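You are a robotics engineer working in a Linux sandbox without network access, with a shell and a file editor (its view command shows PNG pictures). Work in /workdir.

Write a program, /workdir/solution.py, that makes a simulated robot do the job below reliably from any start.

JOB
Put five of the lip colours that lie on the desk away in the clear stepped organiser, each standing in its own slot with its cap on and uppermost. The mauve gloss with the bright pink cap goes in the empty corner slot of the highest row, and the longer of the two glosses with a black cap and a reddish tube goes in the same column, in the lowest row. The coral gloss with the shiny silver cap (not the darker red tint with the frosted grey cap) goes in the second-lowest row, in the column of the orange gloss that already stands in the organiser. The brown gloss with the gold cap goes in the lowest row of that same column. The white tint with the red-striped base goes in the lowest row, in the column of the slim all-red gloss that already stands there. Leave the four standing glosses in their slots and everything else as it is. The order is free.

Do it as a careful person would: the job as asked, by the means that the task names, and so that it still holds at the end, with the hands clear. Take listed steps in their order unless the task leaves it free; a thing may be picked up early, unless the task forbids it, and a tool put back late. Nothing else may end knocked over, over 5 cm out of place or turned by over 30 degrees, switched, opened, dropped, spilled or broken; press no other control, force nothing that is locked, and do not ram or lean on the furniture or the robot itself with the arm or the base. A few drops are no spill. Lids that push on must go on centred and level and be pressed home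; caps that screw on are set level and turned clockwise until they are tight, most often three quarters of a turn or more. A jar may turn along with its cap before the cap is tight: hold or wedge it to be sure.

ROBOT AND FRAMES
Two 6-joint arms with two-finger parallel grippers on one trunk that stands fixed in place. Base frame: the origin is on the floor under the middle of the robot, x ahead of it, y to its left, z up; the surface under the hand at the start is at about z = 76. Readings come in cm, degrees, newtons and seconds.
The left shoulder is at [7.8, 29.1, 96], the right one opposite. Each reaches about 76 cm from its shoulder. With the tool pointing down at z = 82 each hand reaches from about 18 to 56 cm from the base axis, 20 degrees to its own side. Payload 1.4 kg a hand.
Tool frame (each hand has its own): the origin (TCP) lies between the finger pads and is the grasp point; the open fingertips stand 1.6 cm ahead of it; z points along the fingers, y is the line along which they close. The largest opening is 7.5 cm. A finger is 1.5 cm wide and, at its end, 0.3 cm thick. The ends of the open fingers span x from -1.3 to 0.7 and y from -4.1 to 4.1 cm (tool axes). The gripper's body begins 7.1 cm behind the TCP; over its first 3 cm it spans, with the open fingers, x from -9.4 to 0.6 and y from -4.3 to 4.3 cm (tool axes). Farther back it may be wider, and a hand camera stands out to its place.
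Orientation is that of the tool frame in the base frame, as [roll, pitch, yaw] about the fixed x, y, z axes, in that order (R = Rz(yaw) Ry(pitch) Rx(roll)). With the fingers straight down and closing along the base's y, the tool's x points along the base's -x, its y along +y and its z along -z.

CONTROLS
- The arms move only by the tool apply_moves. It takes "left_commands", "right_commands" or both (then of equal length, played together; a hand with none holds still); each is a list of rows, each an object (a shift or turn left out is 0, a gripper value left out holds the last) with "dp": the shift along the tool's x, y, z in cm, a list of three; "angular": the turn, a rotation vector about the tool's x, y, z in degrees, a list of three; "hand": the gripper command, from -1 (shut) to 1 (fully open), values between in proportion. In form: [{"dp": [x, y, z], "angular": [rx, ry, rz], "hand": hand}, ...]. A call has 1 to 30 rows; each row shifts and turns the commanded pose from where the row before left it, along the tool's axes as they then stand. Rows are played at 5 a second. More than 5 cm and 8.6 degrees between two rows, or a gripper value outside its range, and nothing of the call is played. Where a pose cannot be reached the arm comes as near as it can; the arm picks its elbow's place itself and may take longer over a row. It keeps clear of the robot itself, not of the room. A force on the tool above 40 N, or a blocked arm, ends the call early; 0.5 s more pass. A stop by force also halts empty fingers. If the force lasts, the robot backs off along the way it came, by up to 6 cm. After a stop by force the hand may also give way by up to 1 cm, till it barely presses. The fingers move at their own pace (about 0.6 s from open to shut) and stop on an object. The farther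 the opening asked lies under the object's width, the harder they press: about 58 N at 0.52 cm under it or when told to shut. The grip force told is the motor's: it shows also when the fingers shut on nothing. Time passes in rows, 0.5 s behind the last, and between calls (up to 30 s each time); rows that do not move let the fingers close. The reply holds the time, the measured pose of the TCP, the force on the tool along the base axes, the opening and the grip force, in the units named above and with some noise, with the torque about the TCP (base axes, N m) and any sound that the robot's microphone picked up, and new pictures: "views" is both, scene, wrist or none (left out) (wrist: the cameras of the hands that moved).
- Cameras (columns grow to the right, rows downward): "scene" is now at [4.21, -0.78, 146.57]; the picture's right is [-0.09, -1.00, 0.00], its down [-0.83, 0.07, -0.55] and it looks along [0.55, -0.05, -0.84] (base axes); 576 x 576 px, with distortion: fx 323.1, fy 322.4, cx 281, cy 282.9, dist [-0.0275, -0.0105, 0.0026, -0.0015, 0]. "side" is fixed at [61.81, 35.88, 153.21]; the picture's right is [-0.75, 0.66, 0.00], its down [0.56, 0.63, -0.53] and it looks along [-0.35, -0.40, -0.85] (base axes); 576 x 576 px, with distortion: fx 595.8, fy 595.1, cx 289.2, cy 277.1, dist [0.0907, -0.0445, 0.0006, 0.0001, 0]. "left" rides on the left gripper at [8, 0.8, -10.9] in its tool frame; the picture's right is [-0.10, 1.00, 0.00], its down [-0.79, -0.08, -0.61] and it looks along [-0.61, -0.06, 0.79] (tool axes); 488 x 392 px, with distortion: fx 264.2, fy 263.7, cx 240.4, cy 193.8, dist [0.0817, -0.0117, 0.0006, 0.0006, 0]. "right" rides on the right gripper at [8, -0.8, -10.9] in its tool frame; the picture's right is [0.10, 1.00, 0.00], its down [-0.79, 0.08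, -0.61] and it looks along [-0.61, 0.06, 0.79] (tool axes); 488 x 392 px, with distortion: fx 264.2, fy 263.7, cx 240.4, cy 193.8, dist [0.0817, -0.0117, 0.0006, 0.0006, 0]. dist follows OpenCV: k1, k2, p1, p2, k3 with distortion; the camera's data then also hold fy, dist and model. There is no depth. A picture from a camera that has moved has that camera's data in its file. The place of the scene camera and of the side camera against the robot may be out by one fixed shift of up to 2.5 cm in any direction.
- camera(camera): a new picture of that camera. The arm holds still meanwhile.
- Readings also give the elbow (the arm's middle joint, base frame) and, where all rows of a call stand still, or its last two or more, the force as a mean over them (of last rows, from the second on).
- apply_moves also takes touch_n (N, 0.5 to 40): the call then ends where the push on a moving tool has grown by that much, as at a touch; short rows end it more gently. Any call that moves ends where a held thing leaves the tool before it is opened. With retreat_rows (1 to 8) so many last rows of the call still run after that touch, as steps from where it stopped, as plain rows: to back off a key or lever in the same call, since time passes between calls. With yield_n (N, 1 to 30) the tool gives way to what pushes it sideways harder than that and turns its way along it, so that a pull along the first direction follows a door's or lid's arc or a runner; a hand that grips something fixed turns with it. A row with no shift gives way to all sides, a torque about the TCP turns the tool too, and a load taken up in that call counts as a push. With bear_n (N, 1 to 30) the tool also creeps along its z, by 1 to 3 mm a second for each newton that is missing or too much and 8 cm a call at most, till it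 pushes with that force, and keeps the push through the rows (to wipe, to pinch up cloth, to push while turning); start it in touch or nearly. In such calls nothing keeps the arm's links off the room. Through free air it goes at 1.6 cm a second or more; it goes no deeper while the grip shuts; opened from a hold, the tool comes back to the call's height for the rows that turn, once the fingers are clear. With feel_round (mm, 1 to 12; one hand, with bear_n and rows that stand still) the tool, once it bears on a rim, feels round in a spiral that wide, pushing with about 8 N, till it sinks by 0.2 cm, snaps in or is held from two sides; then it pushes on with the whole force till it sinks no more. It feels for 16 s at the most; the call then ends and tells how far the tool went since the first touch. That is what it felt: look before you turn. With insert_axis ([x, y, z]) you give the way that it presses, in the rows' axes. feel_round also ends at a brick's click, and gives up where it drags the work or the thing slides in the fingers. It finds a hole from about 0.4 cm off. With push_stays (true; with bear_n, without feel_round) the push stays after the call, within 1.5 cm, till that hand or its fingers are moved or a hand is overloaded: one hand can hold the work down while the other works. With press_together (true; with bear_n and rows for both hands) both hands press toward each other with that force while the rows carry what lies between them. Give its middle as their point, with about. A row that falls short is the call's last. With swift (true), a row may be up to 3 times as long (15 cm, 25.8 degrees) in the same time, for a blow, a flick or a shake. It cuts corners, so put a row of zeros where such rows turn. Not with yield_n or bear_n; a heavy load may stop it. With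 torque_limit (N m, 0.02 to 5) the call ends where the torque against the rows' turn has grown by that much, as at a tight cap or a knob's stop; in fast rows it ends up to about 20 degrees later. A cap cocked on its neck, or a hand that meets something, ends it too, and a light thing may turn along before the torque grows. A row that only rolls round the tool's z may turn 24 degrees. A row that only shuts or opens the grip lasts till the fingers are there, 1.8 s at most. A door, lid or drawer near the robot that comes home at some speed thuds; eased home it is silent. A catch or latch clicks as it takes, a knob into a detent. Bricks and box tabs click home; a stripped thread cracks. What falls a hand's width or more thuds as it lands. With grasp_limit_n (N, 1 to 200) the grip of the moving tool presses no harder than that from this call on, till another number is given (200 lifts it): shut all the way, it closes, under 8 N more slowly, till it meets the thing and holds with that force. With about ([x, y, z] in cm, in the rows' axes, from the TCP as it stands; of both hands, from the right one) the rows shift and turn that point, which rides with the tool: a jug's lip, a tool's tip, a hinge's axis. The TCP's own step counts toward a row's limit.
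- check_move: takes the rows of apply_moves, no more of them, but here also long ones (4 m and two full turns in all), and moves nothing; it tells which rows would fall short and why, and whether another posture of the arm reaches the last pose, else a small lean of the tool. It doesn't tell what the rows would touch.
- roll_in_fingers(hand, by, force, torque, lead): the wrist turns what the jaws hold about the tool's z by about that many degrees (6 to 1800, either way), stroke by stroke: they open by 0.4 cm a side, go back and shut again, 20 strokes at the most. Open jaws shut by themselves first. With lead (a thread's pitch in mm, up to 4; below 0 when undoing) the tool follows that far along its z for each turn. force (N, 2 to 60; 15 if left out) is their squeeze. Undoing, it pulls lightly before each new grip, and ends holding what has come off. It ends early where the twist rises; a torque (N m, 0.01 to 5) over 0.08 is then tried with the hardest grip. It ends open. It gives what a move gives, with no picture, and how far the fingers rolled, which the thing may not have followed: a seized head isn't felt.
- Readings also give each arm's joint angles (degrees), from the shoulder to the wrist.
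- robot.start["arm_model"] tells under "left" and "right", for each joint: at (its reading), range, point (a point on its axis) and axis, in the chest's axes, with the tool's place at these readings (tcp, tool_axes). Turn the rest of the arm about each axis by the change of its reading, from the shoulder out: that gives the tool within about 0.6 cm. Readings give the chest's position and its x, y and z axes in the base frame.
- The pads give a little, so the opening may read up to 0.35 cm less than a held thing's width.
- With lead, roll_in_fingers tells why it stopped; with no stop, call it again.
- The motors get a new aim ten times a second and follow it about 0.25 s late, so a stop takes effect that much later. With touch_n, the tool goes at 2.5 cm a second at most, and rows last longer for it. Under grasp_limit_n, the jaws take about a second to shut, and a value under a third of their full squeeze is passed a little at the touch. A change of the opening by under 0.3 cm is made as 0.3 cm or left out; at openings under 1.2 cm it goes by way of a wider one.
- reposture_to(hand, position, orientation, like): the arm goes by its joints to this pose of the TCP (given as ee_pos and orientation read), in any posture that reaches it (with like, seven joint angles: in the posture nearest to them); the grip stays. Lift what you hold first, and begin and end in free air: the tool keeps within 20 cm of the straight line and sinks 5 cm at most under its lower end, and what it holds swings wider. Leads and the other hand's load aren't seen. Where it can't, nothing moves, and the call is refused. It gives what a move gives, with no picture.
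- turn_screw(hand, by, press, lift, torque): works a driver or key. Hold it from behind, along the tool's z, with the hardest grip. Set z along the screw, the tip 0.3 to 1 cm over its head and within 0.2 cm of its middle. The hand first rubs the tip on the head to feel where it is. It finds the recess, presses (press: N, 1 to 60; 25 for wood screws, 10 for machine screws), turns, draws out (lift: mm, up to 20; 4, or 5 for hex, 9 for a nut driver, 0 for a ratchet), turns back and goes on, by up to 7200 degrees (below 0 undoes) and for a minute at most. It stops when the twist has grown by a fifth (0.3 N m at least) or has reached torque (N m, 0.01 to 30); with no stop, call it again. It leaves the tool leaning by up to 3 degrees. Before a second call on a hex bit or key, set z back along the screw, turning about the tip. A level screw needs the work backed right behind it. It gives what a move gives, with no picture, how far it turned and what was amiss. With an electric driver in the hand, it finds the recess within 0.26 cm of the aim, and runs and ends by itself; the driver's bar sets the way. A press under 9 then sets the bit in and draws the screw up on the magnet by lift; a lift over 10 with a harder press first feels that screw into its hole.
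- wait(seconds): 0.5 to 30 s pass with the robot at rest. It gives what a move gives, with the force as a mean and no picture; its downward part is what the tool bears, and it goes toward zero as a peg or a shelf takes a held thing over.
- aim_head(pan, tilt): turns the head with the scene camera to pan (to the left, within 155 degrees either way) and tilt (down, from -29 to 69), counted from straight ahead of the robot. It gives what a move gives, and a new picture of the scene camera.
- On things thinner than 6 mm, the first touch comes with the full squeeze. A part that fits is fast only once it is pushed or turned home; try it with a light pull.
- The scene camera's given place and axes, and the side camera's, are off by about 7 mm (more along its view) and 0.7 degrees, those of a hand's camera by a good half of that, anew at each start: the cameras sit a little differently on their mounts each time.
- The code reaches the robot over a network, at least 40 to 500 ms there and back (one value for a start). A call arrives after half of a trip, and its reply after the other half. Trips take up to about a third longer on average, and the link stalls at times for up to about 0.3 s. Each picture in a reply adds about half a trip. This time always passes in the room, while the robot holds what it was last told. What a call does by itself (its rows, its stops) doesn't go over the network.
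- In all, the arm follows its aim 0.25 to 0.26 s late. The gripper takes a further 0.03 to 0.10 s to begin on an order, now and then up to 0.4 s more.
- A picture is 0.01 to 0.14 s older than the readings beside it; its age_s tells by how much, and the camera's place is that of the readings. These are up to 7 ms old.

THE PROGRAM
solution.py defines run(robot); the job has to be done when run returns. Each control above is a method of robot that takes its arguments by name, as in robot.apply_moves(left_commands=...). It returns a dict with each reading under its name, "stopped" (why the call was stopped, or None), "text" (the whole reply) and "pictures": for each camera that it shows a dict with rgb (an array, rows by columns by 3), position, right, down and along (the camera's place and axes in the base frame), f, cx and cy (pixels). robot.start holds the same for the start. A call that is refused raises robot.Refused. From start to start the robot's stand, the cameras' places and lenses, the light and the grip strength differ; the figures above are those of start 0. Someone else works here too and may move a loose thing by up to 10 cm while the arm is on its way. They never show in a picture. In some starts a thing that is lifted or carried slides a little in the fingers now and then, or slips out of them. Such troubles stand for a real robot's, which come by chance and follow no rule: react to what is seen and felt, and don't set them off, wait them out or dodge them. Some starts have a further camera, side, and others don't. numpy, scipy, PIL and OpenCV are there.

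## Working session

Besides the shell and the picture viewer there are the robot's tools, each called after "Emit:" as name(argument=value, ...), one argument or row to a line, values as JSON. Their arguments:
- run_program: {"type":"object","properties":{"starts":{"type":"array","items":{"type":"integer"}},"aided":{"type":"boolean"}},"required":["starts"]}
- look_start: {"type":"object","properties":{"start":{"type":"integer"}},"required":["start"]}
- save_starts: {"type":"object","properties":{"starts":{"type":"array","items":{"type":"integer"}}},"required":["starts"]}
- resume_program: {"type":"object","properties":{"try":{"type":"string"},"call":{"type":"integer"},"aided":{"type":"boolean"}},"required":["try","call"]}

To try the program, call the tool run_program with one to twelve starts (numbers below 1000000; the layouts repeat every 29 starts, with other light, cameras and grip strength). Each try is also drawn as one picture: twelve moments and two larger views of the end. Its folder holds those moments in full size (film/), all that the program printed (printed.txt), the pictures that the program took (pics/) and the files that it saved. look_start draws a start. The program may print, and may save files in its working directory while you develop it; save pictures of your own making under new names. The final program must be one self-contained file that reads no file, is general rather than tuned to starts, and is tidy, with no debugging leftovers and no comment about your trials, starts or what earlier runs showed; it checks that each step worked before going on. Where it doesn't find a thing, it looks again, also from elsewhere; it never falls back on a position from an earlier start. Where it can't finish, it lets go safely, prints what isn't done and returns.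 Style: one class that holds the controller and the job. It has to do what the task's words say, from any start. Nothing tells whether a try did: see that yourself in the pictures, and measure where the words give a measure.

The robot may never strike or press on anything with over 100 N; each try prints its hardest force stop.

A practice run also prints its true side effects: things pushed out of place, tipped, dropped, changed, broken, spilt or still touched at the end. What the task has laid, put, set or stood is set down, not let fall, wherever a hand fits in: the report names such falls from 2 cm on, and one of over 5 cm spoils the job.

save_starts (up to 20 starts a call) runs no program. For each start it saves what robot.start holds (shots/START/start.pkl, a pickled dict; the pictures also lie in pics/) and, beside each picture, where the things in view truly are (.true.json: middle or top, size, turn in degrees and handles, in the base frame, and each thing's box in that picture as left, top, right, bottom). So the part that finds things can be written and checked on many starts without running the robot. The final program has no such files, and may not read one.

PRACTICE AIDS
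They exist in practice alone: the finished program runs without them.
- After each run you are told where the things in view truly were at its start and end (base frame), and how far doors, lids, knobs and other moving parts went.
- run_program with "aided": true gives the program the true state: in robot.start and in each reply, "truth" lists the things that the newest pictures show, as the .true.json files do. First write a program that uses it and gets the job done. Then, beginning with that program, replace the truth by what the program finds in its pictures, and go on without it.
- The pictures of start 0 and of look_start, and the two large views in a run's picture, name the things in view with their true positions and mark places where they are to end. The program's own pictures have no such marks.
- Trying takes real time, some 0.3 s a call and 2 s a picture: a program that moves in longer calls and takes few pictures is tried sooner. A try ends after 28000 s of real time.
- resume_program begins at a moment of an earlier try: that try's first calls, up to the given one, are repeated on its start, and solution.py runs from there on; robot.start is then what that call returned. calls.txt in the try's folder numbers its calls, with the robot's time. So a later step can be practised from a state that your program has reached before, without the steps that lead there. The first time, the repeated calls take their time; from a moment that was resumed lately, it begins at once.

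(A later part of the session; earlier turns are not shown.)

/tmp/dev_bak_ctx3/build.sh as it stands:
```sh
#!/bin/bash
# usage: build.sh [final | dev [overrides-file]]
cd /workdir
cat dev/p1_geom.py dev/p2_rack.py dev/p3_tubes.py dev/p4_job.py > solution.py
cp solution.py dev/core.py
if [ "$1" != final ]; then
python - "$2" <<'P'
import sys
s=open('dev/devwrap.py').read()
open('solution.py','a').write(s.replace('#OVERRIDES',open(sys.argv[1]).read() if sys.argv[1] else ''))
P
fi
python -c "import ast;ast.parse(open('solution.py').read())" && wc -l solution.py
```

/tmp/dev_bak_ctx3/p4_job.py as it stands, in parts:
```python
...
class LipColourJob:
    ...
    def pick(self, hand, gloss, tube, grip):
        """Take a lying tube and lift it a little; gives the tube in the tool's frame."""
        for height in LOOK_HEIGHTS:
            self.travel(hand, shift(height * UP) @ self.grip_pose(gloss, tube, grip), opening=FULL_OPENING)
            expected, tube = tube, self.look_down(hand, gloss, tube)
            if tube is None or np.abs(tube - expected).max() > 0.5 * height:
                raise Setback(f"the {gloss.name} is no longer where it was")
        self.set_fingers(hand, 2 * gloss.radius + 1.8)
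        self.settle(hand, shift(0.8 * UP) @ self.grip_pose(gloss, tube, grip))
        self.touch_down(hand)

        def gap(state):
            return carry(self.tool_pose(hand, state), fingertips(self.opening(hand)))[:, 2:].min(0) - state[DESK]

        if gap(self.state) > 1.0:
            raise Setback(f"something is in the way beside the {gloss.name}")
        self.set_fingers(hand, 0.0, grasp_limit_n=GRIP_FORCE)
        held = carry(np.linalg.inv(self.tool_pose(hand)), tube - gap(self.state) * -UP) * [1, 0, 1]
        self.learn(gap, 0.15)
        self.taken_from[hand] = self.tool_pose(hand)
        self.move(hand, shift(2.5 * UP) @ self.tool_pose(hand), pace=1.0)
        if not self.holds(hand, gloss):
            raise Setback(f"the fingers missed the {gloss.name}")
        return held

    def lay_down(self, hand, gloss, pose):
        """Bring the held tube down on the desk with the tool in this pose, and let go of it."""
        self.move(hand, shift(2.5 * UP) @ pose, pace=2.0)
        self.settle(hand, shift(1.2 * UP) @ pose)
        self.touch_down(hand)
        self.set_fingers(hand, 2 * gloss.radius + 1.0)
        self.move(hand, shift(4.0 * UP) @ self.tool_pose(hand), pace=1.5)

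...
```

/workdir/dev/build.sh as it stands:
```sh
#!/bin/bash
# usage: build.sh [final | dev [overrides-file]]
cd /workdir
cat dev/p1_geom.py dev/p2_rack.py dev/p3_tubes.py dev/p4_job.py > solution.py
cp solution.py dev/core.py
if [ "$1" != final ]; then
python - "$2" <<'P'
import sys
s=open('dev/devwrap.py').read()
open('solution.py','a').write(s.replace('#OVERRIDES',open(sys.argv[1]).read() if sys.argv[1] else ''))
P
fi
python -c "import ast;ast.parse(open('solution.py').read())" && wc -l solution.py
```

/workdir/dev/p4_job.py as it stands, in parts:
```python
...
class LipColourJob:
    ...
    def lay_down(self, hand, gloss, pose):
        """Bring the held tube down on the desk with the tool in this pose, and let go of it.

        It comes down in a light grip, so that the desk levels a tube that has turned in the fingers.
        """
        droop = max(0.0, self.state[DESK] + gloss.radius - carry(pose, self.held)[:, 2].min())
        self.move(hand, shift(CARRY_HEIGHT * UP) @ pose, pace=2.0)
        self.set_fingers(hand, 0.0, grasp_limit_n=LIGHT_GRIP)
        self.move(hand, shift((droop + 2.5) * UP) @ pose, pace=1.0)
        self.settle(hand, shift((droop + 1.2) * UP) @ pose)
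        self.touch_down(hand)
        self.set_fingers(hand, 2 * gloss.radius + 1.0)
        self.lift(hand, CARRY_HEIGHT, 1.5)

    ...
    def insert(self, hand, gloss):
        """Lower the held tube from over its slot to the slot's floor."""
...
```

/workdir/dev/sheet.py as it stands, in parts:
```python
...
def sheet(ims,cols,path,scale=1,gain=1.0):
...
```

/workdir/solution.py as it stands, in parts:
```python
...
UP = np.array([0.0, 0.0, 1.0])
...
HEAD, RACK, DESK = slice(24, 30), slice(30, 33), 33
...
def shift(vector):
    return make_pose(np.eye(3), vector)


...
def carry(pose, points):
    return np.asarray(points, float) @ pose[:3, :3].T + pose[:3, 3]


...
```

```bash
cd /workdir && python - <<'E'
p='dev/p4_job.py'; s=open(p).read()
s=s.replace('''        droop = max(0.0, self.state[DESK] + gloss.radius - carry(pose, self.held)[:, 2].min())
''','')
s=s.replace('shift((droop + 2.5) * UP)','shift(2.5 * UP)').replace('shift((droop + 1.2) * UP)','shift(1.2 * UP)')
open(p,'w').write(s)
E
grep -n droop dev/p4_job.py; dev/build.sh final && cp solution.py dev/final_v3.py && awk 'length>120' solution.py | wc -l; python -m pyflakes solution.py 2>&1 | head; sed -n '/def lay_down/,/def slanted_grip/p' solution.py
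```

```text
1288 solution.py
0
python3.13: No module named pyflakes
    def lay_down(self, hand, gloss, pose):
        """Bring the held tube down on the desk with the tool in this pose, and let go of it.

        It comes down in a light grip, so that the desk levels a tube that has turned in the fingers.
        """
        self.move(hand, shift(CARRY_HEIGHT * UP) @ pose, pace=2.0)
        self.set_fingers(hand, 0.0, grasp_limit_n=LIGHT_GRIP)
        self.move(hand, shift(2.5 * UP) @ pose, pace=1.0)
        self.settle(hand, shift(1.2 * UP) @ pose)
        self.touch_down(hand)
        self.set_fingers(hand, 2 * gloss.radius + 1.0)
        self.lift(hand, CARRY_HEIGHT, 1.5)

    def slanted_grip(self, hand, gloss):
```

Emit:
run_program(
  starts=[300,301,302,303,304,305,306,307,308,309,310,311],
)

```text
start 300: the program ran to its end; ended at 660 s after 470 calls; force stops 0; side effects: none; picture: runs/029_start300/film.png
truly, at the start (base frame, cm): pink-cap lip gloss middle [32.6, 16.0, 76.7], turned -90.0 degrees; back row first slot top [63.6, 7.5, 78.7], turned -91.0 degrees; silver-cap lip gloss middle [31.2, -8.0, 76.8], turned -90.0 degrees; second row sixth slot top [58.3, -4.9, 77.1], turned -91.0 degrees; long red black-cap lip gloss middle [31.4, 8.0, 76.8], turned -90.0 degrees; front row first slot top [56.1, 7.7, 76.3], turned -91.0 degrees; red-striped lip tint middle [31.8, 0.0, 76.9], turned -90.0 degrees; front row fourth slot top [55.9, 0.2, 76.3], turned -91.0 degrees; gold-cap lip gloss middle [32.6, -16.0, 76.8], turned -90.0 degrees; front row sixth slot top [55.8, -4.8, 76.3], turned -91.0 degrees; gold-cap lip gloss cap middle [34.8, -16.0, 76.8], turned -90.0 degrees; silver-cap lip gloss cap middle [33.9,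 -8.0, 76.8], turned -90.0 degrees; long red black-cap lip gloss cap middle [33.9, 8.0, 76.8], turned -90.0 degrees; pink-cap lip gloss cap middle [35.5, 16.0, 76.7], turned -90.0 degrees; red-striped lip tint cap middle [34.7, 0.0, 76.9], turned -90.0 degrees; purple lip cream middle [48.1, -7.3, 76.8], turned -13.0 degrees
truly, at the end (base frame, cm): pink-cap lip gloss middle [63.7, 7.5, 83.3], turned -133.0 degrees; back row first slot top [63.6, 7.5, 78.7], turned -91.0 degrees; silver-cap lip gloss middle [58.4, -4.7, 80.3], turned -40.0 degrees; second row sixth slot top [58.3, -4.9, 77.1], turned -91.0 degrees; long red black-cap lip gloss middle [56.1, 7.7, 79.7], turned -129.0 degrees; front row first slot top [56.1, 7.7, 76.3], turned -91.0 degrees; red-striped lip tint middle [56.0, 0.3, 78.1], turned -13.0 degrees; front row fourth slot top [55.9, 0.2, 76.3], turned -91.0 degrees; gold-cap lip gloss middle [55.6, -4.8, 78.9], turned -57.0 degrees; front row sixth slot top [55.8, -4.8, 76.3], turned -91.0 degrees; teal hair claw middle [51.8, -45.9, 78.7], turned -86.0 degrees; maroon hair claw middle [53.1, -34.1, 78.8], turned -98.0 degrees; teal hair claw jaw middle [53.8, -45.7, 78.0], turned to -0.0 degrees (shut 0.0, open 50.0); maroon hair claw jaw middle [55.1, -34.4, 78.1], turned to -0.0 degrees (shut 0.0, open 50.0); clear box lid middle [59.4, -40.2, 83.8], turned -96.0 degrees; cream hair claw middle [57.9, -43.0, 78.8], turned -102.0 degrees
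truly, parts that move: teal hair claw jaw turns from 0 (shut) to 50 (open) degrees: -0 at the start, -0 to -0 on the way, -0 at the end; maroon hair claw jaw turns from 0 (shut) to 50 (open) degrees: -0 at the start, -0 to -0 on the way, -0 at the end
All five lip colours stand in their slots.

start 301: the program ran to its end; ended at 689 s after 467 calls; force stops 0; side effects: none; picture: runs/029_start301/film.png
truly, at the start (base frame, cm): pink-cap lip gloss middle [37.6, 11.0, 76.7], turned -90.0 degrees; back row first slot top [68.6, 2.5, 78.7], turned -91.0 degrees; silver-cap lip gloss middle [36.2, -13.0, 76.8], turned -90.0 degrees; second row sixth slot top [63.3, -9.9, 77.1], turned -91.0 degrees; long red black-cap lip gloss middle [36.4, 3.0, 76.8], turned -90.0 degrees; front row first slot top [61.1, 2.7, 76.3], turned -91.0 degrees; red-striped lip tint middle [36.8, -5.0, 76.9], turned -90.0 degrees; front row fourth slot top [60.9, -4.8, 76.3], turned -91.0 degrees; gold-cap lip gloss middle [37.6, -21.0, 76.8], turned -90.0 degrees; front row sixth slot top [60.8, -9.8, 76.3], turned -91.0 degrees; gold-cap lip gloss cap middle [39.8, -21.0, 76.8], turned -90.0 degrees; silver-cap lip gloss cap middle [38.9, -13.0, 76.8], turned -90.0 degrees; red-striped lip tint cap middle [39.7, -5.0, 76.9], turned -90.0 degrees; purple lip cream middle [53.1, -12.3, 76.8], turned -13.0 degrees; lilac-cap lip gloss cap middle [56.1, -14.9, 76.9], turned 22.0 degrees; lilac-cap lip gloss middle [56.9, -16.7, 76.9], turned 22.0 degrees
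truly, at the end (base frame, cm): pink-cap lip gloss middle [68.8, 2.5, 83.3], turned -138.0 degrees; back row first slot top [68.6, 2.5, 78.7], turned -91.0 degrees; silver-cap lip gloss middle [63.4, -9.7, 80.3], turned -67.0 degrees; second row sixth slot top [63.3, -9.9, 77.1], turned -91.0 degrees; long red black-cap lip gloss middle [61.1, 2.7, 79.7], turned -130.0 degrees; front row first slot top [61.1, 2.7, 76.3], turned -91.0 degrees; red-striped lip tint middle [60.9, -4.7, 78.1], turned -3.0 degrees; front row fourth slot top [60.9, -4.8, 76.3], turned -91.0 degrees; gold-cap lip gloss middle [60.8, -9.7, 78.9], turned 3.0 degrees; front row sixth slot top [60.8, -9.8, 76.3], turned -91.0 degrees; maroon hair claw middle [58.1, -39.1, 78.8], turned -98.0 degrees; teal hair claw middle [56.8, -50.9, 78.7], turned -86.0 degrees; maroon hair claw jaw middle [60.1, -39.4, 78.1], turned to -0.0 degrees (shut 0.0, open 50.0); teal hair claw jaw middle [58.8, -50.7, 78.0], turned to -0.0 degrees (shut 0.0, open 50.0); clear box lid middle [64.4, -45.2, 83.8], turned -96.0 degrees
truly, parts that move: maroon hair claw jaw turns from 0 (shut) to 50 (open) degrees: -0 at the start, -0 to -0 on the way, -0 at the end; teal hair claw jaw turns from 0 (shut) to 50 (open) degrees: -0 at the start, -0 to -0 on the way, -0 at the end
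All five lip colours stand in their slots.

start 302: the program ran to its end; ended at 696 s after 471 calls; force stops 0; side effects: none; picture: runs/029_start302/film.png
truly, at the start (base frame, cm): pink-cap lip gloss middle [37.6, 21.0, 76.7], turned -90.0 degrees; back row first slot top [68.6, 12.6, 78.7], turned -91.0 degrees; silver-cap lip gloss middle [36.2, -3.0, 76.8], turned -90.0 degrees; second row sixth slot top [63.3, 0.2, 77.1], turned -91.0 degrees; long red black-cap lip gloss middle [36.4, 13.0, 76.8], turned -90.0 degrees; front row first slot top [61.1, 12.7, 76.3], turned -91.0 degrees; red-striped lip tint middle [36.8, 5.0, 76.9], turned -90.0 degrees; front row fourth slot top [60.9, 5.2, 76.3], turned -91.0 degrees; gold-cap lip gloss middle [37.6, -11.0, 76.8], turned -90.0 degrees; front row sixth slot top [60.8, 0.2, 76.3], turned -91.0 degrees; silver-cap lip gloss cap middle [38.9, -3.0, 76.8], turned -90.0 degrees; gold-cap lip gloss cap middle [39.8, -11.0, 76.8], turned -90.0 degrees; red-striped lip tint cap middle [39.7, 5.0, 76.9], turned -90.0 degrees; long red black-cap lip gloss cap middle [38.9, 13.0, 76.8], turned -90.0 degrees; pink-cap lip gloss cap middle [40.5, 21.0, 76.7], turned -90.0 degrees; purple lip cream middle [53.1, -2.3, 76.8], turned -13.0 degrees
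truly, at the end (base frame, cm): pink-cap lip gloss middle [68.6, 12.5, 83.3], turned 145.0 degrees; back row first slot top [68.6, 12.6, 78.7], turned -91.0 degrees; silver-cap lip gloss middle [63.4, 0.2, 80.3], turned -51.0 degrees; second row sixth slot top [63.3, 0.2, 77.1], turned -91.0 degrees; long red black-cap lip gloss middle [61.1, 12.7, 79.7], turned -105.0 degrees; front row first slot top [61.1, 12.7, 76.3], turned -91.0 degrees; red-striped lip tint middle [61.0, 5.3, 78.1], turned 165.0 degrees; front row fourth slot top [60.9, 5.2, 76.3], turned -91.0 degrees; gold-cap lip gloss middle [60.8, 0.3, 78.9], turned -62.0 degrees; front row sixth slot top [60.8, 0.2, 76.3], turned -91.0 degrees; teal hair claw middle [56.8, -40.9, 78.7], turned -86.0 degrees; teal hair claw jaw middle [58.8, -40.7, 78.0], turned to -0.0 degrees (shut 0.0, open 50.0); maroon hair claw middle [58.1, -29.1, 78.8], turned -98.0 degrees; maroon hair claw jaw middle [60.1, -29.4, 78.1], turned to -0.0 degrees (shut 0.0, open 50.0)
truly, parts that move: teal hair claw jaw turns from 0 (shut) to 50 (open) degrees: -0 at the start, -0 to -0 on the way, -0 at the end; maroon hair claw jaw turns from 0 (shut) to 50 (open) degrees: -0 at the start, -0 to -0 on the way, -0 at the end
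All five lip colours stand in their slots.

start 303: the program ran to its end; ended at 700 s after 493 calls; force stops 0; side effects: none; picture: runs/029_start303/film.png
truly, at the start (base frame, cm): pink-cap lip gloss middle [42.6, 16.0, 76.7], turned -90.0 degrees; back row first slot top [73.6, 7.6, 78.7], turned -91.0 degrees; silver-cap lip gloss middle [41.2, -8.0, 76.8], turned -90.0 degrees; second row sixth slot top [68.3, -4.8, 77.1], turned -91.0 degrees; long red black-cap lip gloss middle [41.4, 8.0, 76.8], turned -90.0 degrees; front row first slot top [66.1, 7.7, 76.3], turned -91.0 degrees; red-striped lip tint middle [41.8, 0.0, 76.9], turned -90.0 degrees; front row fourth slot top [65.9, 0.2, 76.3], turned -91.0 degrees; gold-cap lip gloss middle [42.6, -16.0, 76.8], turned -90.0 degrees; front row sixth slot top [65.8, -4.8, 76.3], turned -91.0 degrees; gold-cap lip gloss cap middle [44.8, -16.0, 76.8], turned -90.0 degrees; silver-cap lip gloss cap middle [43.9, -8.0, 76.8], turned -90.0 degrees; red-striped lip tint cap middle [44.7, 0.0, 76.9], turned -90.0 degrees; long red black-cap lip gloss cap middle [43.9, 8.0, 76.8], turned -90.0 degrees; pink-cap lip gloss cap middle [45.5, 16.0, 76.7], turned -90.0 degrees; purple lip cream middle [58.1, -7.3, 76.8], turned -13.0 degrees
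truly, at the end (base frame, cm): pink-cap lip gloss middle [73.9, 7.6, 83.3], turned -143.0 degrees; back row first slot top [73.6, 7.6, 78.7], turned -91.0 degrees; silver-cap lip gloss middle [68.4, -4.7, 80.3], turned -63.0 degrees; second row sixth slot top [68.3, -4.8, 77.1], turned -91.0 degrees; long red black-cap lip gloss middle [66.2, 7.7, 79.7], turned -109.0 degrees; front row first slot top [66.1, 7.7, 76.3], turned -91.0 degrees; red-striped lip tint middle [65.8, 0.3, 78.1], turned -48.0 degrees; front row fourth slot top [65.9, 0.2, 76.3], turned -91.0 degrees; gold-cap lip gloss middle [65.7, -4.8, 78.9], turned 9.0 degrees; front row sixth slot top [65.8, -4.8, 76.3], turned -91.0 degrees; teal hair claw middle [61.8, -45.9, 78.7], turned -86.0 degrees
truly, parts that move: maroon hair claw jaw turns from 0 (shut) to 50 (open) degrees: -0 at the start, -0 to -0 on the way, -0 at the end
All five lip colours stand in their slots.

start 304: the program ran to its end; ended at 734 s after 473 calls; force stops 0; side effects: none; picture: runs/029_start304/film.png
truly, at the start (base frame, cm): pink-cap lip gloss middle [37.6, 16.0, 76.7], turned -90.0 degrees; back row first slot top [68.6, 7.6, 78.7], turned -91.0 degrees; silver-cap lip gloss middle [36.2, -8.0, 76.8], turned -90.0 degrees; second row sixth slot top [63.3, -4.8, 77.1], turned -91.0 degrees; long red black-cap lip gloss middle [36.4, 8.0, 76.8], turned -90.0 degrees; front row first slot top [61.1, 7.7, 76.3], turned -91.0 degrees; red-striped lip tint middle [36.8, 0.0, 76.9], turned -90.0 degrees; front row fourth slot top [60.9, 0.2, 76.3], turned -91.0 degrees; gold-cap lip gloss middle [37.6, -16.0, 76.8], turned -90.0 degrees; front row sixth slot top [60.8, -4.8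, 76.3], turned -91.0 degrees; silver-cap lip gloss cap middle [38.9, -8.0, 76.8], turned -90.0 degrees; gold-cap lip gloss cap middle [39.8, -16.0, 76.8], turned -90.0 degrees; red-striped lip tint cap middle [39.7, 0.0, 76.9], turned -90.0 degrees; pink-cap lip gloss cap middle [40.5, 16.0, 76.7], turned -90.0 degrees; long red black-cap lip gloss cap middle [38.9, 8.0, 76.8], turned -90.0 degrees; purple lip cream middle [53.1, -7.3, 76.8], turned -13.0 degrees
truly, at the end (base frame, cm): pink-cap lip gloss middle [68.6, 7.5, 83.3], turned 69.0 degrees; back row first slot top [68.6, 7.6, 78.7], turned -91.0 degrees; silver-cap lip gloss middle [63.5, -4.7, 80.3], turned -67.0 degrees; second row sixth slot top [63.3, -4.8, 77.1], turned -91.0 degrees; long red black-cap lip gloss middle [61.1, 7.7, 79.7], turned -106.0 degrees; front row first slot top [61.1, 7.7, 76.3], turned -91.0 degrees; red-striped lip tint middle [60.9, 0.3, 78.1], turned -77.0 degrees; front row fourth slot top [60.9, 0.2, 76.3], turned -91.0 degrees; gold-cap lip gloss middle [60.7, -4.7, 78.9], turned -49.0 degrees; front row sixth slot top [60.8, -4.8, 76.3], turned -91.0 degrees; teal hair claw middle [56.8, -45.9, 78.7], turned -86.0 degrees; maroon hair claw middle [58.1, -34.1, 78.8], turned -98.0 degrees; teal hair claw jaw middle [58.8, -45.7, 78.0], turned to -0.0 degrees (shut 0.0, open 50.0); maroon hair claw jaw middle [60.1, -34.4, 78.1], turned to -0.0 degrees (shut 0.0, open 50.0); clear box lid middle [64.4, -40.2, 83.8], turned -96.0 degrees; cream hair claw middle [62.9, -43.0, 78.8], turned -102.0 degrees
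truly, parts that move: teal hair claw jaw turns from 0 (shut) to 50 (open) degrees: -0 at the start, -0 to -0 on the way, -0 at the end; maroon hair claw jaw turns from 0 (shut) to 50 (open) degrees: -0 at the start, -0 to -0 on the way, -0 at the end
All five lip colours stand in their slots.

start 305: the program ran to its end; ended at 694 s after 501 calls; force stops 0; side effects: none; picture: runs/029_start305/film.png
truly, at the start (base frame, cm): pink-cap lip gloss middle [32.6, 16.0, 76.7], turned -90.0 degrees; back row first slot top [63.6, 7.5, 78.7], turned -91.0 degrees; silver-cap lip gloss middle [31.2, -8.0, 76.8], turned -90.0 degrees; second row sixth slot top [58.3, -4.9, 77.1], turned -91.0 degrees; long red black-cap lip gloss middle [31.4, 8.0, 76.8], turned -90.0 degrees; front row first slot top [56.1, 7.7, 76.3], turned -91.0 degrees; red-striped lip tint middle [31.8, 0.0, 76.9], turned -90.0 degrees; front row fourth slot top [55.9, 0.2, 76.3], turned -91.0 degrees; gold-cap lip gloss middle [32.6, -16.0, 76.8], turned -90.0 degrees; front row sixth slot top [55.8, -4.8, 76.3], turned -91.0 degrees; long red black-cap lip gloss cap middle [33.9, 8.0, 76.8], turned -90.0 degrees; gold-cap lip gloss cap middle [34.8, -16.0, 76.8], turned -90.0 degrees; pink-cap lip gloss cap middle [35.5, 16.0, 76.7], turned -90.0 degrees; silver-cap lip gloss cap middle [33.9, -8.0, 76.8], turned -90.0 degrees; red-striped lip tint cap middle [34.7, 0.0, 76.9], turned -90.0 degrees; black lipstick middle [46.8, 8.5, 77.0], turned -166.0 degrees
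truly, at the end (base frame, cm): pink-cap lip gloss middle [63.6, 7.5, 83.3], turned 120.0 degrees; back row first slot top [63.6, 7.5, 78.7], turned -91.0 degrees; silver-cap lip gloss middle [58.4, -4.8, 80.3], turned -46.0 degrees; second row sixth slot top [58.3, -4.9, 77.1], turned -91.0 degrees; long red black-cap lip gloss middle [56.1, 7.7, 79.7], turned -116.0 degrees; front row first slot top [56.1, 7.7, 76.3], turned -91.0 degrees; red-striped lip tint middle [56.0, 0.3, 78.1], turned -105.0 degrees; front row fourth slot top [55.9, 0.2, 76.3], turned -91.0 degrees; gold-cap lip gloss middle [55.7, -4.8, 78.9], turned -53.0 degrees; front row sixth slot top [55.8, -4.8, 76.3], turned -91.0 degrees; teal hair claw middle [51.8, -45.9, 78.7], turned -86.0 degrees; maroon hair claw middle [53.1, -34.1, 78.8], turned -98.0 degrees; teal hair claw jaw middle [53.8, -45.7, 78.0], turned to -0.0 degrees (shut 0.0, open 50.0); maroon hair claw jaw middle [55.1, -34.4, 78.1], turned to -0.0 degrees (shut 0.0, open 50.0); clear box lid middle [59.4, -40.2, 83.8], turned -96.0 degrees; cream hair claw middle [57.9, -43.0, 78.8], turned -102.0 degrees
truly, parts that move: teal hair claw jaw turns from 0 (shut) to 50 (open) degrees: -0 at the start, -0 to -0 on the way, -0 at the end; maroon hair claw jaw turns from 0 (shut) to 50 (open) degrees: -0 at the start, -0 to -0 on the way, -0 at the end
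Setback: the white tint with the striped base is not to be seen between the fingers.
All five lip colours stand in their slots.

start 306: the program ran to its end; ended at 662 s after 469 calls; force stops 0; side effects: none; picture: runs/029_start306/film.png
truly, at the start (base frame, cm): pink-cap lip gloss middle [37.6, 11.0, 76.7], turned -90.0 degrees; back row first slot top [68.6, 2.5, 78.7], turned -91.0 degrees; silver-cap lip gloss middle [36.2, -13.0, 76.8], turned -90.0 degrees; second row sixth slot top [63.3, -9.9, 77.1], turned -91.0 degrees; long red black-cap lip gloss middle [36.4, 3.0, 76.8], turned -90.0 degrees; front row first slot top [61.1, 2.7, 76.3], turned -91.0 degrees; red-striped lip tint middle [36.8, -5.0, 76.9], turned -90.0 degrees; front row fourth slot top [60.9, -4.8, 76.3], turned -91.0 degrees; gold-cap lip gloss middle [37.6, -21.0, 76.8], turned -90.0 degrees; front row sixth slot top [60.8, -9.8, 76.3], turned -91.0 degrees; silver-cap lip gloss cap middle [38.9, -13.0, 76.8], turned -90.0 degrees; long red black-cap lip gloss cap middle [38.9, 3.0, 76.8], turned -90.0 degrees; pink-cap lip gloss cap middle [40.5, 11.0, 76.7], turned -90.0 degrees; gold-cap lip gloss cap middle [39.8, -21.0, 76.8], turned -90.0 degrees; red-striped lip tint cap middle [39.7, -5.0, 76.9], turned -90.0 degrees; black lipstick middle [51.8, 3.5, 77.0], turned -166.0 degrees
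truly, at the end (base frame, cm): pink-cap lip gloss middle [68.9, 2.4, 83.3], turned -113.0 degrees; back row first slot top [68.6, 2.5, 78.7], turned -91.0 degrees; silver-cap lip gloss middle [63.5, -9.7, 80.3], turned -49.0 degrees; second row sixth slot top [63.3, -9.9, 77.1], turned -91.0 degrees; long red black-cap lip gloss middle [61.1, 2.7, 79.7], turned -153.0 degrees; front row first slot top [61.1, 2.7, 76.3], turned -91.0 degrees; red-striped lip tint middle [61.0, -4.7, 78.1], turned 5.0 degrees; front row fourth slot top [60.9, -4.8, 76.3], turned -91.0 degrees; gold-cap lip gloss middle [60.7, -9.7, 78.9], turned -39.0 degrees; front row sixth slot top [60.8, -9.8, 76.3], turned -91.0 degrees; maroon hair claw middle [58.1, -39.1, 78.8], turned -98.0 degrees; teal hair claw middle [56.8, -50.9, 78.7], turned -86.0 degrees; maroon hair claw jaw middle [60.1, -39.4, 78.1], turned to -0.0 degrees (shut 0.0, open 50.0); teal hair claw jaw middle [58.8, -50.7, 78.0], turned to -0.0 degrees (shut 0.0, open 50.0); clear box lid middle [64.4, -45.2, 83.8], turned -96.0 degrees
truly, parts that move: maroon hair claw jaw turns from 0 (shut) to 50 (open) degrees: -0 at the start, -0 to -0 on the way, -0 at the end; teal hair claw jaw turns from 0 (shut) to 50 (open) degrees: -0 at the start, -0 to -0 on the way, -0 at the end
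All five lip colours stand in their slots.

start 307: the program ran to its end; ended at 710 s after 475 calls; force stops 0; side effects: none; picture: runs/029_start307/film.png
truly, at the start (base frame, cm): pink-cap lip gloss middle [37.6, 21.0, 76.7], turned -90.0 degrees; back row first slot top [68.6, 12.5, 78.7], turned -91.0 degrees; silver-cap lip gloss middle [36.2, -3.0, 76.8], turned -90.0 degrees; second row sixth slot top [63.3, 0.1, 77.1], turned -91.0 degrees; long red black-cap lip gloss middle [36.4, 13.0, 76.8], turned -90.0 degrees; front row first slot top [61.1, 12.7, 76.3], turned -91.0 degrees; red-striped lip tint middle [36.9, 5.0, 76.9], turned -90.0 degrees; front row fourth slot top [60.9, 5.2, 76.3], turned -91.0 degrees; gold-cap lip gloss middle [37.6, -11.0, 76.8], turned -90.0 degrees; front row sixth slot top [60.8, 0.2, 76.3], turned -91.0 degrees; gold-cap lip gloss cap middle [39.8, -11.0, 76.8], turned -90.0 degrees; long red black-cap lip gloss cap middle [38.9, 13.0, 76.8], turned -90.0 degrees; silver-cap lip gloss cap middle [38.9, -3.0, 76.8], turned -90.0 degrees; red-striped lip tint cap middle [39.7, 5.0, 76.9], turned -90.0 degrees; pink-cap lip gloss cap middle [40.5, 21.0, 76.7], turned -90.0 degrees; black lipstick middle [51.8, 13.5, 77.0], turned -166.0 degrees
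truly, at the end (base frame, cm): pink-cap lip gloss middle [68.6, 12.6, 83.3], turned -106.0 degrees; back row first slot top [68.6, 12.5, 78.7], turned -91.0 degrees; silver-cap lip gloss middle [63.3, 0.2, 80.3], turned -39.0 degrees; second row sixth slot top [63.3, 0.1, 77.1], turned -91.0 degrees; long red black-cap lip gloss middle [61.1, 12.7, 79.7], turned -96.0 degrees; front row first slot top [61.1, 12.7, 76.3], turned -91.0 degrees; red-striped lip tint middle [60.9, 5.2, 78.1], turned -115.0 degrees; front row fourth slot top [60.9, 5.2, 76.3], turned -91.0 degrees; gold-cap lip gloss middle [60.8, 0.2, 78.9], turned 15.0 degrees; front row sixth slot top [60.8, 0.2, 76.3], turned -91.0 degrees; teal hair claw middle [56.8, -40.9, 78.7], turned -86.0 degrees; teal hair claw jaw middle [58.8, -40.7, 78.0], turned to -0.0 degrees (shut 0.0, open 50.0); maroon hair claw middle [58.1, -29.1, 78.8], turned -98.0 degrees; maroon hair claw jaw middle [60.1, -29.4, 78.1], turned to -0.0 degrees (shut 0.0, open 50.0); clear box lid middle [64.4, -35.2, 83.8], turned -96.0 degrees
truly, parts that move: teal hair claw jaw turns from 0 (shut) to 50 (open) degrees: -0 at the start, -0 to -0 on the way, -0 at the end; maroon hair claw jaw turns from 0 (shut) to 50 (open) degrees: -0 at the start, -0 to -0 on the way, -0 at the end
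All five lip colours stand in their slots.

start 308: the program ran to its end; ended at 726 s after 481 calls; force stops 0; side effects: none; picture: runs/029_start308/film.png
truly, at the start (base frame, cm): pink-cap lip gloss middle [42.6, 16.0, 76.7], turned -90.0 degrees; back row first slot top [73.6, 7.6, 78.7], turned -91.0 degrees; silver-cap lip gloss middle [41.2, -8.0, 76.8], turned -90.0 degrees; second row sixth slot top [68.3, -4.8, 77.1], turned -91.0 degrees; long red black-cap lip gloss middle [41.4, 8.0, 76.8], turned -90.0 degrees; front row first slot top [66.1, 7.7, 76.3], turned -91.0 degrees; red-striped lip tint middle [41.8, 0.0, 76.9], turned -90.0 degrees; front row fourth slot top [65.9, 0.2, 76.3], turned -91.0 degrees; gold-cap lip gloss middle [42.6, -16.0, 76.8], turned -90.0 degrees; front row sixth slot top [65.8, -4.8, 76.3], turned -91.0 degrees; silver-cap lip gloss cap middle [43.9, -8.0, 76.8], turned -90.0 degrees; gold-cap lip gloss cap middle [44.8, -16.0, 76.8], turned -90.0 degrees; red-striped lip tint cap middle [44.7, 0.0, 76.9], turned -90.0 degrees; long red black-cap lip gloss cap middle [43.9, 8.0, 76.8], turned -90.0 degrees; purple lip cream middle [58.1, -7.3, 76.8], turned -13.0 degrees; purple lip cream cap middle [58.6, -5.2, 76.8], turned -13.0 degrees
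truly, at the end (base frame, cm): pink-cap lip gloss middle [73.9, 7.6, 83.3], turned -90.0 degrees; back row first slot top [73.6, 7.6, 78.7], turned -91.0 degrees; silver-cap lip gloss middle [68.5, -4.7, 80.3], turned -69.0 degrees; second row sixth slot top [68.3, -4.8, 77.1], turned -91.0 degrees; long red black-cap lip gloss middle [66.1, 7.7, 79.7], turned -104.0 degrees; front row first slot top [66.1, 7.7, 76.3], turned -91.0 degrees; red-striped lip tint middle [66.0, 0.3, 78.1], turned -35.0 degrees; front row fourth slot top [65.9, 0.2, 76.3], turned -91.0 degrees; gold-cap lip gloss middle [65.7, -4.9, 78.9], turned 2.0 degrees; front row sixth slot top [65.8, -4.8, 76.3], turned -91.0 degrees; teal hair claw middle [61.8, -45.9, 78.7], turned -86.0 degrees
truly, parts that move: maroon hair claw jaw turns from 0 (shut) to 50 (open) degrees: -0 at the start, -0 to -0 on the way, -0 at the end
All five lip colours stand in their slots.

start 309: the program ran to its end; ended at 824 s after 470 calls; force stops 0; side effects: none; picture: runs/029_start309/film.png
truly, at the start (base frame, cm): pink-cap lip gloss middle [37.6, 16.0, 76.7], turned -90.0 degrees; back row first slot top [68.6, 7.5, 78.7], turned -91.0 degrees; silver-cap lip gloss middle [36.2, -8.0, 76.8], turned -90.0 degrees; second row sixth slot top [63.3, -4.9, 77.1], turned -91.0 degrees; long red black-cap lip gloss middle [36.4, 8.0, 76.8], turned -90.0 degrees; front row first slot top [61.1, 7.7, 76.3], turned -91.0 degrees; red-striped lip tint middle [36.8, 0.0, 76.9], turned -90.0 degrees; front row fourth slot top [60.9, 0.2, 76.3], turned -91.0 degrees; gold-cap lip gloss middle [37.6, -16.0, 76.8], turned -90.0 degrees; front row sixth slot top [60.8, -4.8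, 76.3], turned -91.0 degrees; silver-cap lip gloss cap middle [38.9, -8.0, 76.8], turned -90.0 degrees; gold-cap lip gloss cap middle [39.8, -16.0, 76.8], turned -90.0 degrees; red-striped lip tint cap middle [39.7, 0.0, 76.9], turned -90.0 degrees; pink-cap lip gloss cap middle [40.5, 16.0, 76.7], turned -90.0 degrees; long red black-cap lip gloss cap middle [38.9, 8.0, 76.8], turned -90.0 degrees; purple lip cream middle [53.1, -7.3, 76.8], turned -13.0 degrees
truly, at the end (base frame, cm): pink-cap lip gloss middle [68.6, 7.6, 83.3], turned -165.0 degrees; back row first slot top [68.6, 7.5, 78.7], turned -91.0 degrees; silver-cap lip gloss middle [63.4, -4.7, 80.3], turned -62.0 degrees; second row sixth slot top [63.3, -4.9, 77.1], turned -91.0 degrees; long red black-cap lip gloss middle [61.1, 7.7, 79.7], turned -115.0 degrees; front row first slot top [61.1, 7.7, 76.3], turned -91.0 degrees; red-striped lip tint middle [61.1, 0.3, 78.1], turned -66.0 degrees; front row fourth slot top [60.9, 0.2, 76.3], turned -91.0 degrees; gold-cap lip gloss middle [60.7, -4.8, 78.9], turned -74.0 degrees; front row sixth slot top [60.8, -4.8, 76.3], turned -91.0 degrees; teal hair claw middle [56.8, -45.9, 78.7], turned -86.0 degrees; maroon hair claw middle [58.1, -34.1, 78.8], turned -98.0 degrees; teal hair claw jaw middle [58.8, -45.7, 78.0], turned to -0.0 degrees (shut 0.0, open 50.0); crusted cream lip oil cap middle [60.9, 23.5, 76.8], turned 81.0 degrees; maroon hair claw jaw middle [60.1, -34.4, 78.1], turned to -0.0 degrees (shut 0.0, open 50.0); crusted white lip tint cap middle [61.1, 21.6, 76.6], turned 82.0 degrees
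truly, parts that move: teal hair claw jaw turns from 0 (shut) to 50 (open) degrees: -0 at the start, -0 to -0 on the way, -0 at the end; maroon hair claw jaw turns from 0 (shut) to 50 (open) degrees: -0 at the start, -0 to -0 on the way, -0 at the end
All five lip colours stand in their slots.

start 310: the program ran to its end; ended at 628 s after 460 calls; force stops 0; side effects: none; picture: runs/029_start310/film.png
truly, at the start (base frame, cm): pink-cap lip gloss middle [32.6, 16.0, 76.7], turned -90.0 degrees; back row first slot top [63.6, 7.5, 78.7], turned -91.0 degrees; silver-cap lip gloss middle [31.2, -8.0, 76.8], turned -90.0 degrees; second row sixth slot top [58.3, -4.9, 77.1], turned -91.0 degrees; long red black-cap lip gloss middle [31.4, 8.0, 76.8], turned -90.0 degrees; front row first slot top [56.1, 7.7, 76.3], turned -91.0 degrees; red-striped lip tint middle [31.8, 0.0, 76.9], turned -90.0 degrees; front row fourth slot top [55.9, 0.2, 76.3], turned -91.0 degrees; gold-cap lip gloss middle [32.6, -16.0, 76.8], turned -90.0 degrees; front row sixth slot top [55.8, -4.8, 76.3], turned -91.0 degrees; long red black-cap lip gloss cap middle [33.9, 8.0, 76.8], turned -90.0 degrees; gold-cap lip gloss cap middle [34.8, -16.0, 76.8], turned -90.0 degrees; silver-cap lip gloss cap middle [33.9, -8.0, 76.8], turned -90.0 degrees; pink-cap lip gloss cap middle [35.5, 16.0, 76.7], turned -90.0 degrees; red-striped lip tint cap middle [34.7, 0.0, 76.9], turned -90.0 degrees; black lipstick middle [46.8, 8.5, 77.0], turned -166.0 degrees
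truly, at the end (base frame, cm): pink-cap lip gloss middle [63.6, 7.5, 83.3], turned -110.0 degrees; back row first slot top [63.6, 7.5, 78.7], turned -91.0 degrees; silver-cap lip gloss middle [58.3, -4.7, 80.3], turned -44.0 degrees; second row sixth slot top [58.3, -4.9, 77.1], turned -91.0 degrees; long red black-cap lip gloss middle [56.1, 7.7, 79.7], turned -114.0 degrees; front row first slot top [56.1, 7.7, 76.3], turned -91.0 degrees; red-striped lip tint middle [55.9, 0.3, 78.1], turned -57.0 degrees; front row fourth slot top [55.9, 0.2, 76.3], turned -91.0 degrees; gold-cap lip gloss middle [55.6, -4.8, 78.9], turned -61.0 degrees; front row sixth slot top [55.8, -4.8, 76.3], turned -91.0 degrees; teal hair claw middle [51.8, -45.9, 78.7], turned -86.0 degrees; maroon hair claw middle [53.1, -34.1, 78.8], turned -98.0 degrees; teal hair claw jaw middle [53.8, -45.7, 78.0], turned to -0.0 degrees (shut 0.0, open 50.0); maroon hair claw jaw middle [55.1, -34.4, 78.1], turned to -0.0 degrees (shut 0.0, open 50.0); clear box lid middle [59.4, -40.2, 83.8], turned -96.0 degrees; cream hair claw middle [57.9, -43.0, 78.8], turned -102.0 degrees
truly, parts that move: teal hair claw jaw turns from 0 (shut) to 50 (open) degrees: -0 at the start, -0 to -0 on the way, -0 at the end; maroon hair claw jaw turns from 0 (shut) to 50 (open) degrees: -0 at the start, -0 to -0 on the way, -0 at the end
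All five lip colours stand in their slots.

start 311: the program ran to its end; ended at 818 s after 499 calls; force stops 0; side effects: none; picture: runs/029_start311/film.png
truly, at the start (base frame, cm): pink-cap lip gloss middle [37.6, 11.0, 76.7], turned -90.0 degrees; back row first slot top [68.6, 2.5, 78.7], turned -91.0 degrees; silver-cap lip gloss middle [36.2, -13.0, 76.8], turned -90.0 degrees; second row sixth slot top [63.3, -9.9, 77.1], turned -91.0 degrees; long red black-cap lip gloss middle [36.4, 3.0, 76.8], turned -90.0 degrees; front row first slot top [61.1, 2.7, 76.3], turned -91.0 degrees; red-striped lip tint middle [36.8, -5.0, 76.9], turned -90.0 degrees; front row fourth slot top [60.9, -4.8, 76.3], turned -91.0 degrees; gold-cap lip gloss middle [37.6, -21.0, 76.8], turned -90.0 degrees; front row sixth slot top [60.8, -9.8, 76.3], turned -91.0 degrees; silver-cap lip gloss cap middle [38.9, -13.0, 76.8], turned -90.0 degrees; pink-cap lip gloss cap middle [40.5, 11.0, 76.7], turned -90.0 degrees; red-striped lip tint cap middle [39.7, -5.0, 76.9], turned -90.0 degrees; gold-cap lip gloss cap middle [39.8, -21.0, 76.8], turned -90.0 degrees; long red black-cap lip gloss cap middle [38.9, 3.0, 76.8], turned -90.0 degrees; purple lip cream middle [53.1, -12.3, 76.8], turned -13.0 degrees
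truly, at the end (base frame, cm): pink-cap lip gloss middle [68.9, 2.4, 83.3], turned 148.0 degrees; back row first slot top [68.6, 2.5, 78.7], turned -91.0 degrees; silver-cap lip gloss middle [63.5, -9.8, 80.3], turned -77.0 degrees; second row sixth slot top [63.3, -9.9, 77.1], turned -91.0 degrees; long red black-cap lip gloss middle [61.1, 2.7, 79.7], turned 58.0 degrees; front row first slot top [61.1, 2.7, 76.3], turned -91.0 degrees; red-striped lip tint middle [60.9, -4.8, 78.1], turned -43.0 degrees; front row fourth slot top [60.9, -4.8, 76.3], turned -91.0 degrees; gold-cap lip gloss middle [60.7, -9.9, 78.9], turned -72.0 degrees; front row sixth slot top [60.8, -9.8, 76.3], turned -91.0 degrees; maroon hair claw middle [58.1, -39.1, 78.8], turned -98.0 degrees; teal hair claw middle [56.8, -50.9, 78.7], turned -86.0 degrees; maroon hair claw jaw middle [60.1, -39.4, 78.1], turned to -0.0 degrees (shut 0.0, open 50.0); teal hair claw jaw middle [58.8, -50.7, 78.0], turned to -0.0 degrees (shut 0.0, open 50.0)
truly, parts that move: maroon hair claw jaw turns from 0 (shut) to 50 (open) degrees: -0 at the start, -0 to -0 on the way, -0 at the end; teal hair claw jaw turns from 0 (shut) to 50 (open) degrees: -0 at the start, -0 to -0 on the way, -0 at the end
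Setback: the left arm stopped in row 6 (left hand): the held thing left the tool; the commanded pose is now the measured one.
All five lip colours stand in their slots.
```

```bash
cd /workdir; ls runs | tail -20; cmp solution.py dev/final_v3.py && echo same; cat dev/sheet.py; for d in runs/029_*; do echo $d; ls $d/pics | tail -3; done
```

```text
027_start662607
027_start898755
028_start264575
028_start29
028_start31
028_start57721
028_start602214
028_start898755
029_start300
029_start301
029_start302
029_start303
029_start304
029_start305
029_start306
029_start307
029_start308
029_start309
029_start310
029_start311
same
import pickle,sys,numpy as np,cv2
def sheet(ims,cols,path,scale=1,gain=1.0):
    h=max(i.shape[0] for i in ims); w=max(i.shape[1] for i in ims)
    rows=(len(ims)+cols-1)//cols
    M=np.zeros((rows*h,cols*w,3),np.uint8)
    for k,i in enumerate(ims):
        i=np.clip(i.astype(float)*gain,0,255).astype(np.uint8)
        M[k//cols*h:k//cols*h+i.shape[0],k%cols*w:k%cols*w+i.shape[1]]=i
        cv2.putText(M,str(k),(k%cols*w+3,k//cols*h+14),0,0.5,(255,255,0),1)
    if scale!=1: M=cv2.resize(M,None,fx=scale,fy=scale,interpolation=cv2.INTER_CUBIC if scale>1 else cv2.INTER_AREA)
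    cv2.imwrite(path,M[...,::-1])
if __name__=='__main__':
    L=pickle.load(open(sys.argv[1],'rb'))
    idx=eval(sys.argv[2]); cols=int(sys.argv[3]); sc=float(sys.argv[4]) if len(sys.argv)>4 else 1
    sheet([L[i]['pictures'][L[i]['cam']]['rgb'] for i in idx],cols,'viz/a.png',sc,1.4)
runs/029_start300
508_right.png
515_left.json
515_left.png
runs/029_start301
505_right.png
512_left.json
512_left.png
runs/029_start302
507_left.png
514_right.json
514_right.png
runs/029_start303
535_right.png
540_left.json
540_left.png
runs/029_start304
511_right.png
518_left.json
518_left.png
runs/029_start305
538_right.png
546_left.json
546_left.png
runs/029_start306
506_right.png
513_left.json
513_left.png
runs/029_start307
514_left.png
521_right.json
521_right.png
runs/029_start308
520_right.png
527_left.json
527_left.png
runs/029_start309
512_right.png
519_left.json
519_left.png
runs/029_start310
496_right.png
503_left.json
503_left.png
runs/029_start311
540_right.png
547_left.json
547_left.png
```

```bash
cd /workdir; cat > dev/endsheet.py <<'E'
import sys,glob,cv2,numpy as np
sys.path.insert(0,'dev')
from sheet import sheet
ims=[]
for d in sorted(glob.glob('runs/029_*')):
    f=sorted(glob.glob(d+'/pics/*.png'))[-1]
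    ims.append(cv2.imread(f)[::-1,::-1,::-1][110:370,90:400].copy())
sheet(ims[:6],3,'viz/end_a.png',1.7,1.3)
sheet(ims[6:],3,'viz/end_b.png',1.7,1.3)
E
python dev/endsheet.py; ls runs/029_start305; cat runs/029_start305/printed.txt; echo ----; cat runs/029_start311/printed.txt
```

```text
calls.txt
film
film.png
pics
printed.txt
solution.py
Setback: the white tint with the striped base is not to be seen between the fingers.
All five lip colours stand in their slots.
----
Setback: the left arm stopped in row 6 (left hand): the held thing left the tool; the commanded pose is now the measured one.
All five lip colours stand in their slots.
```

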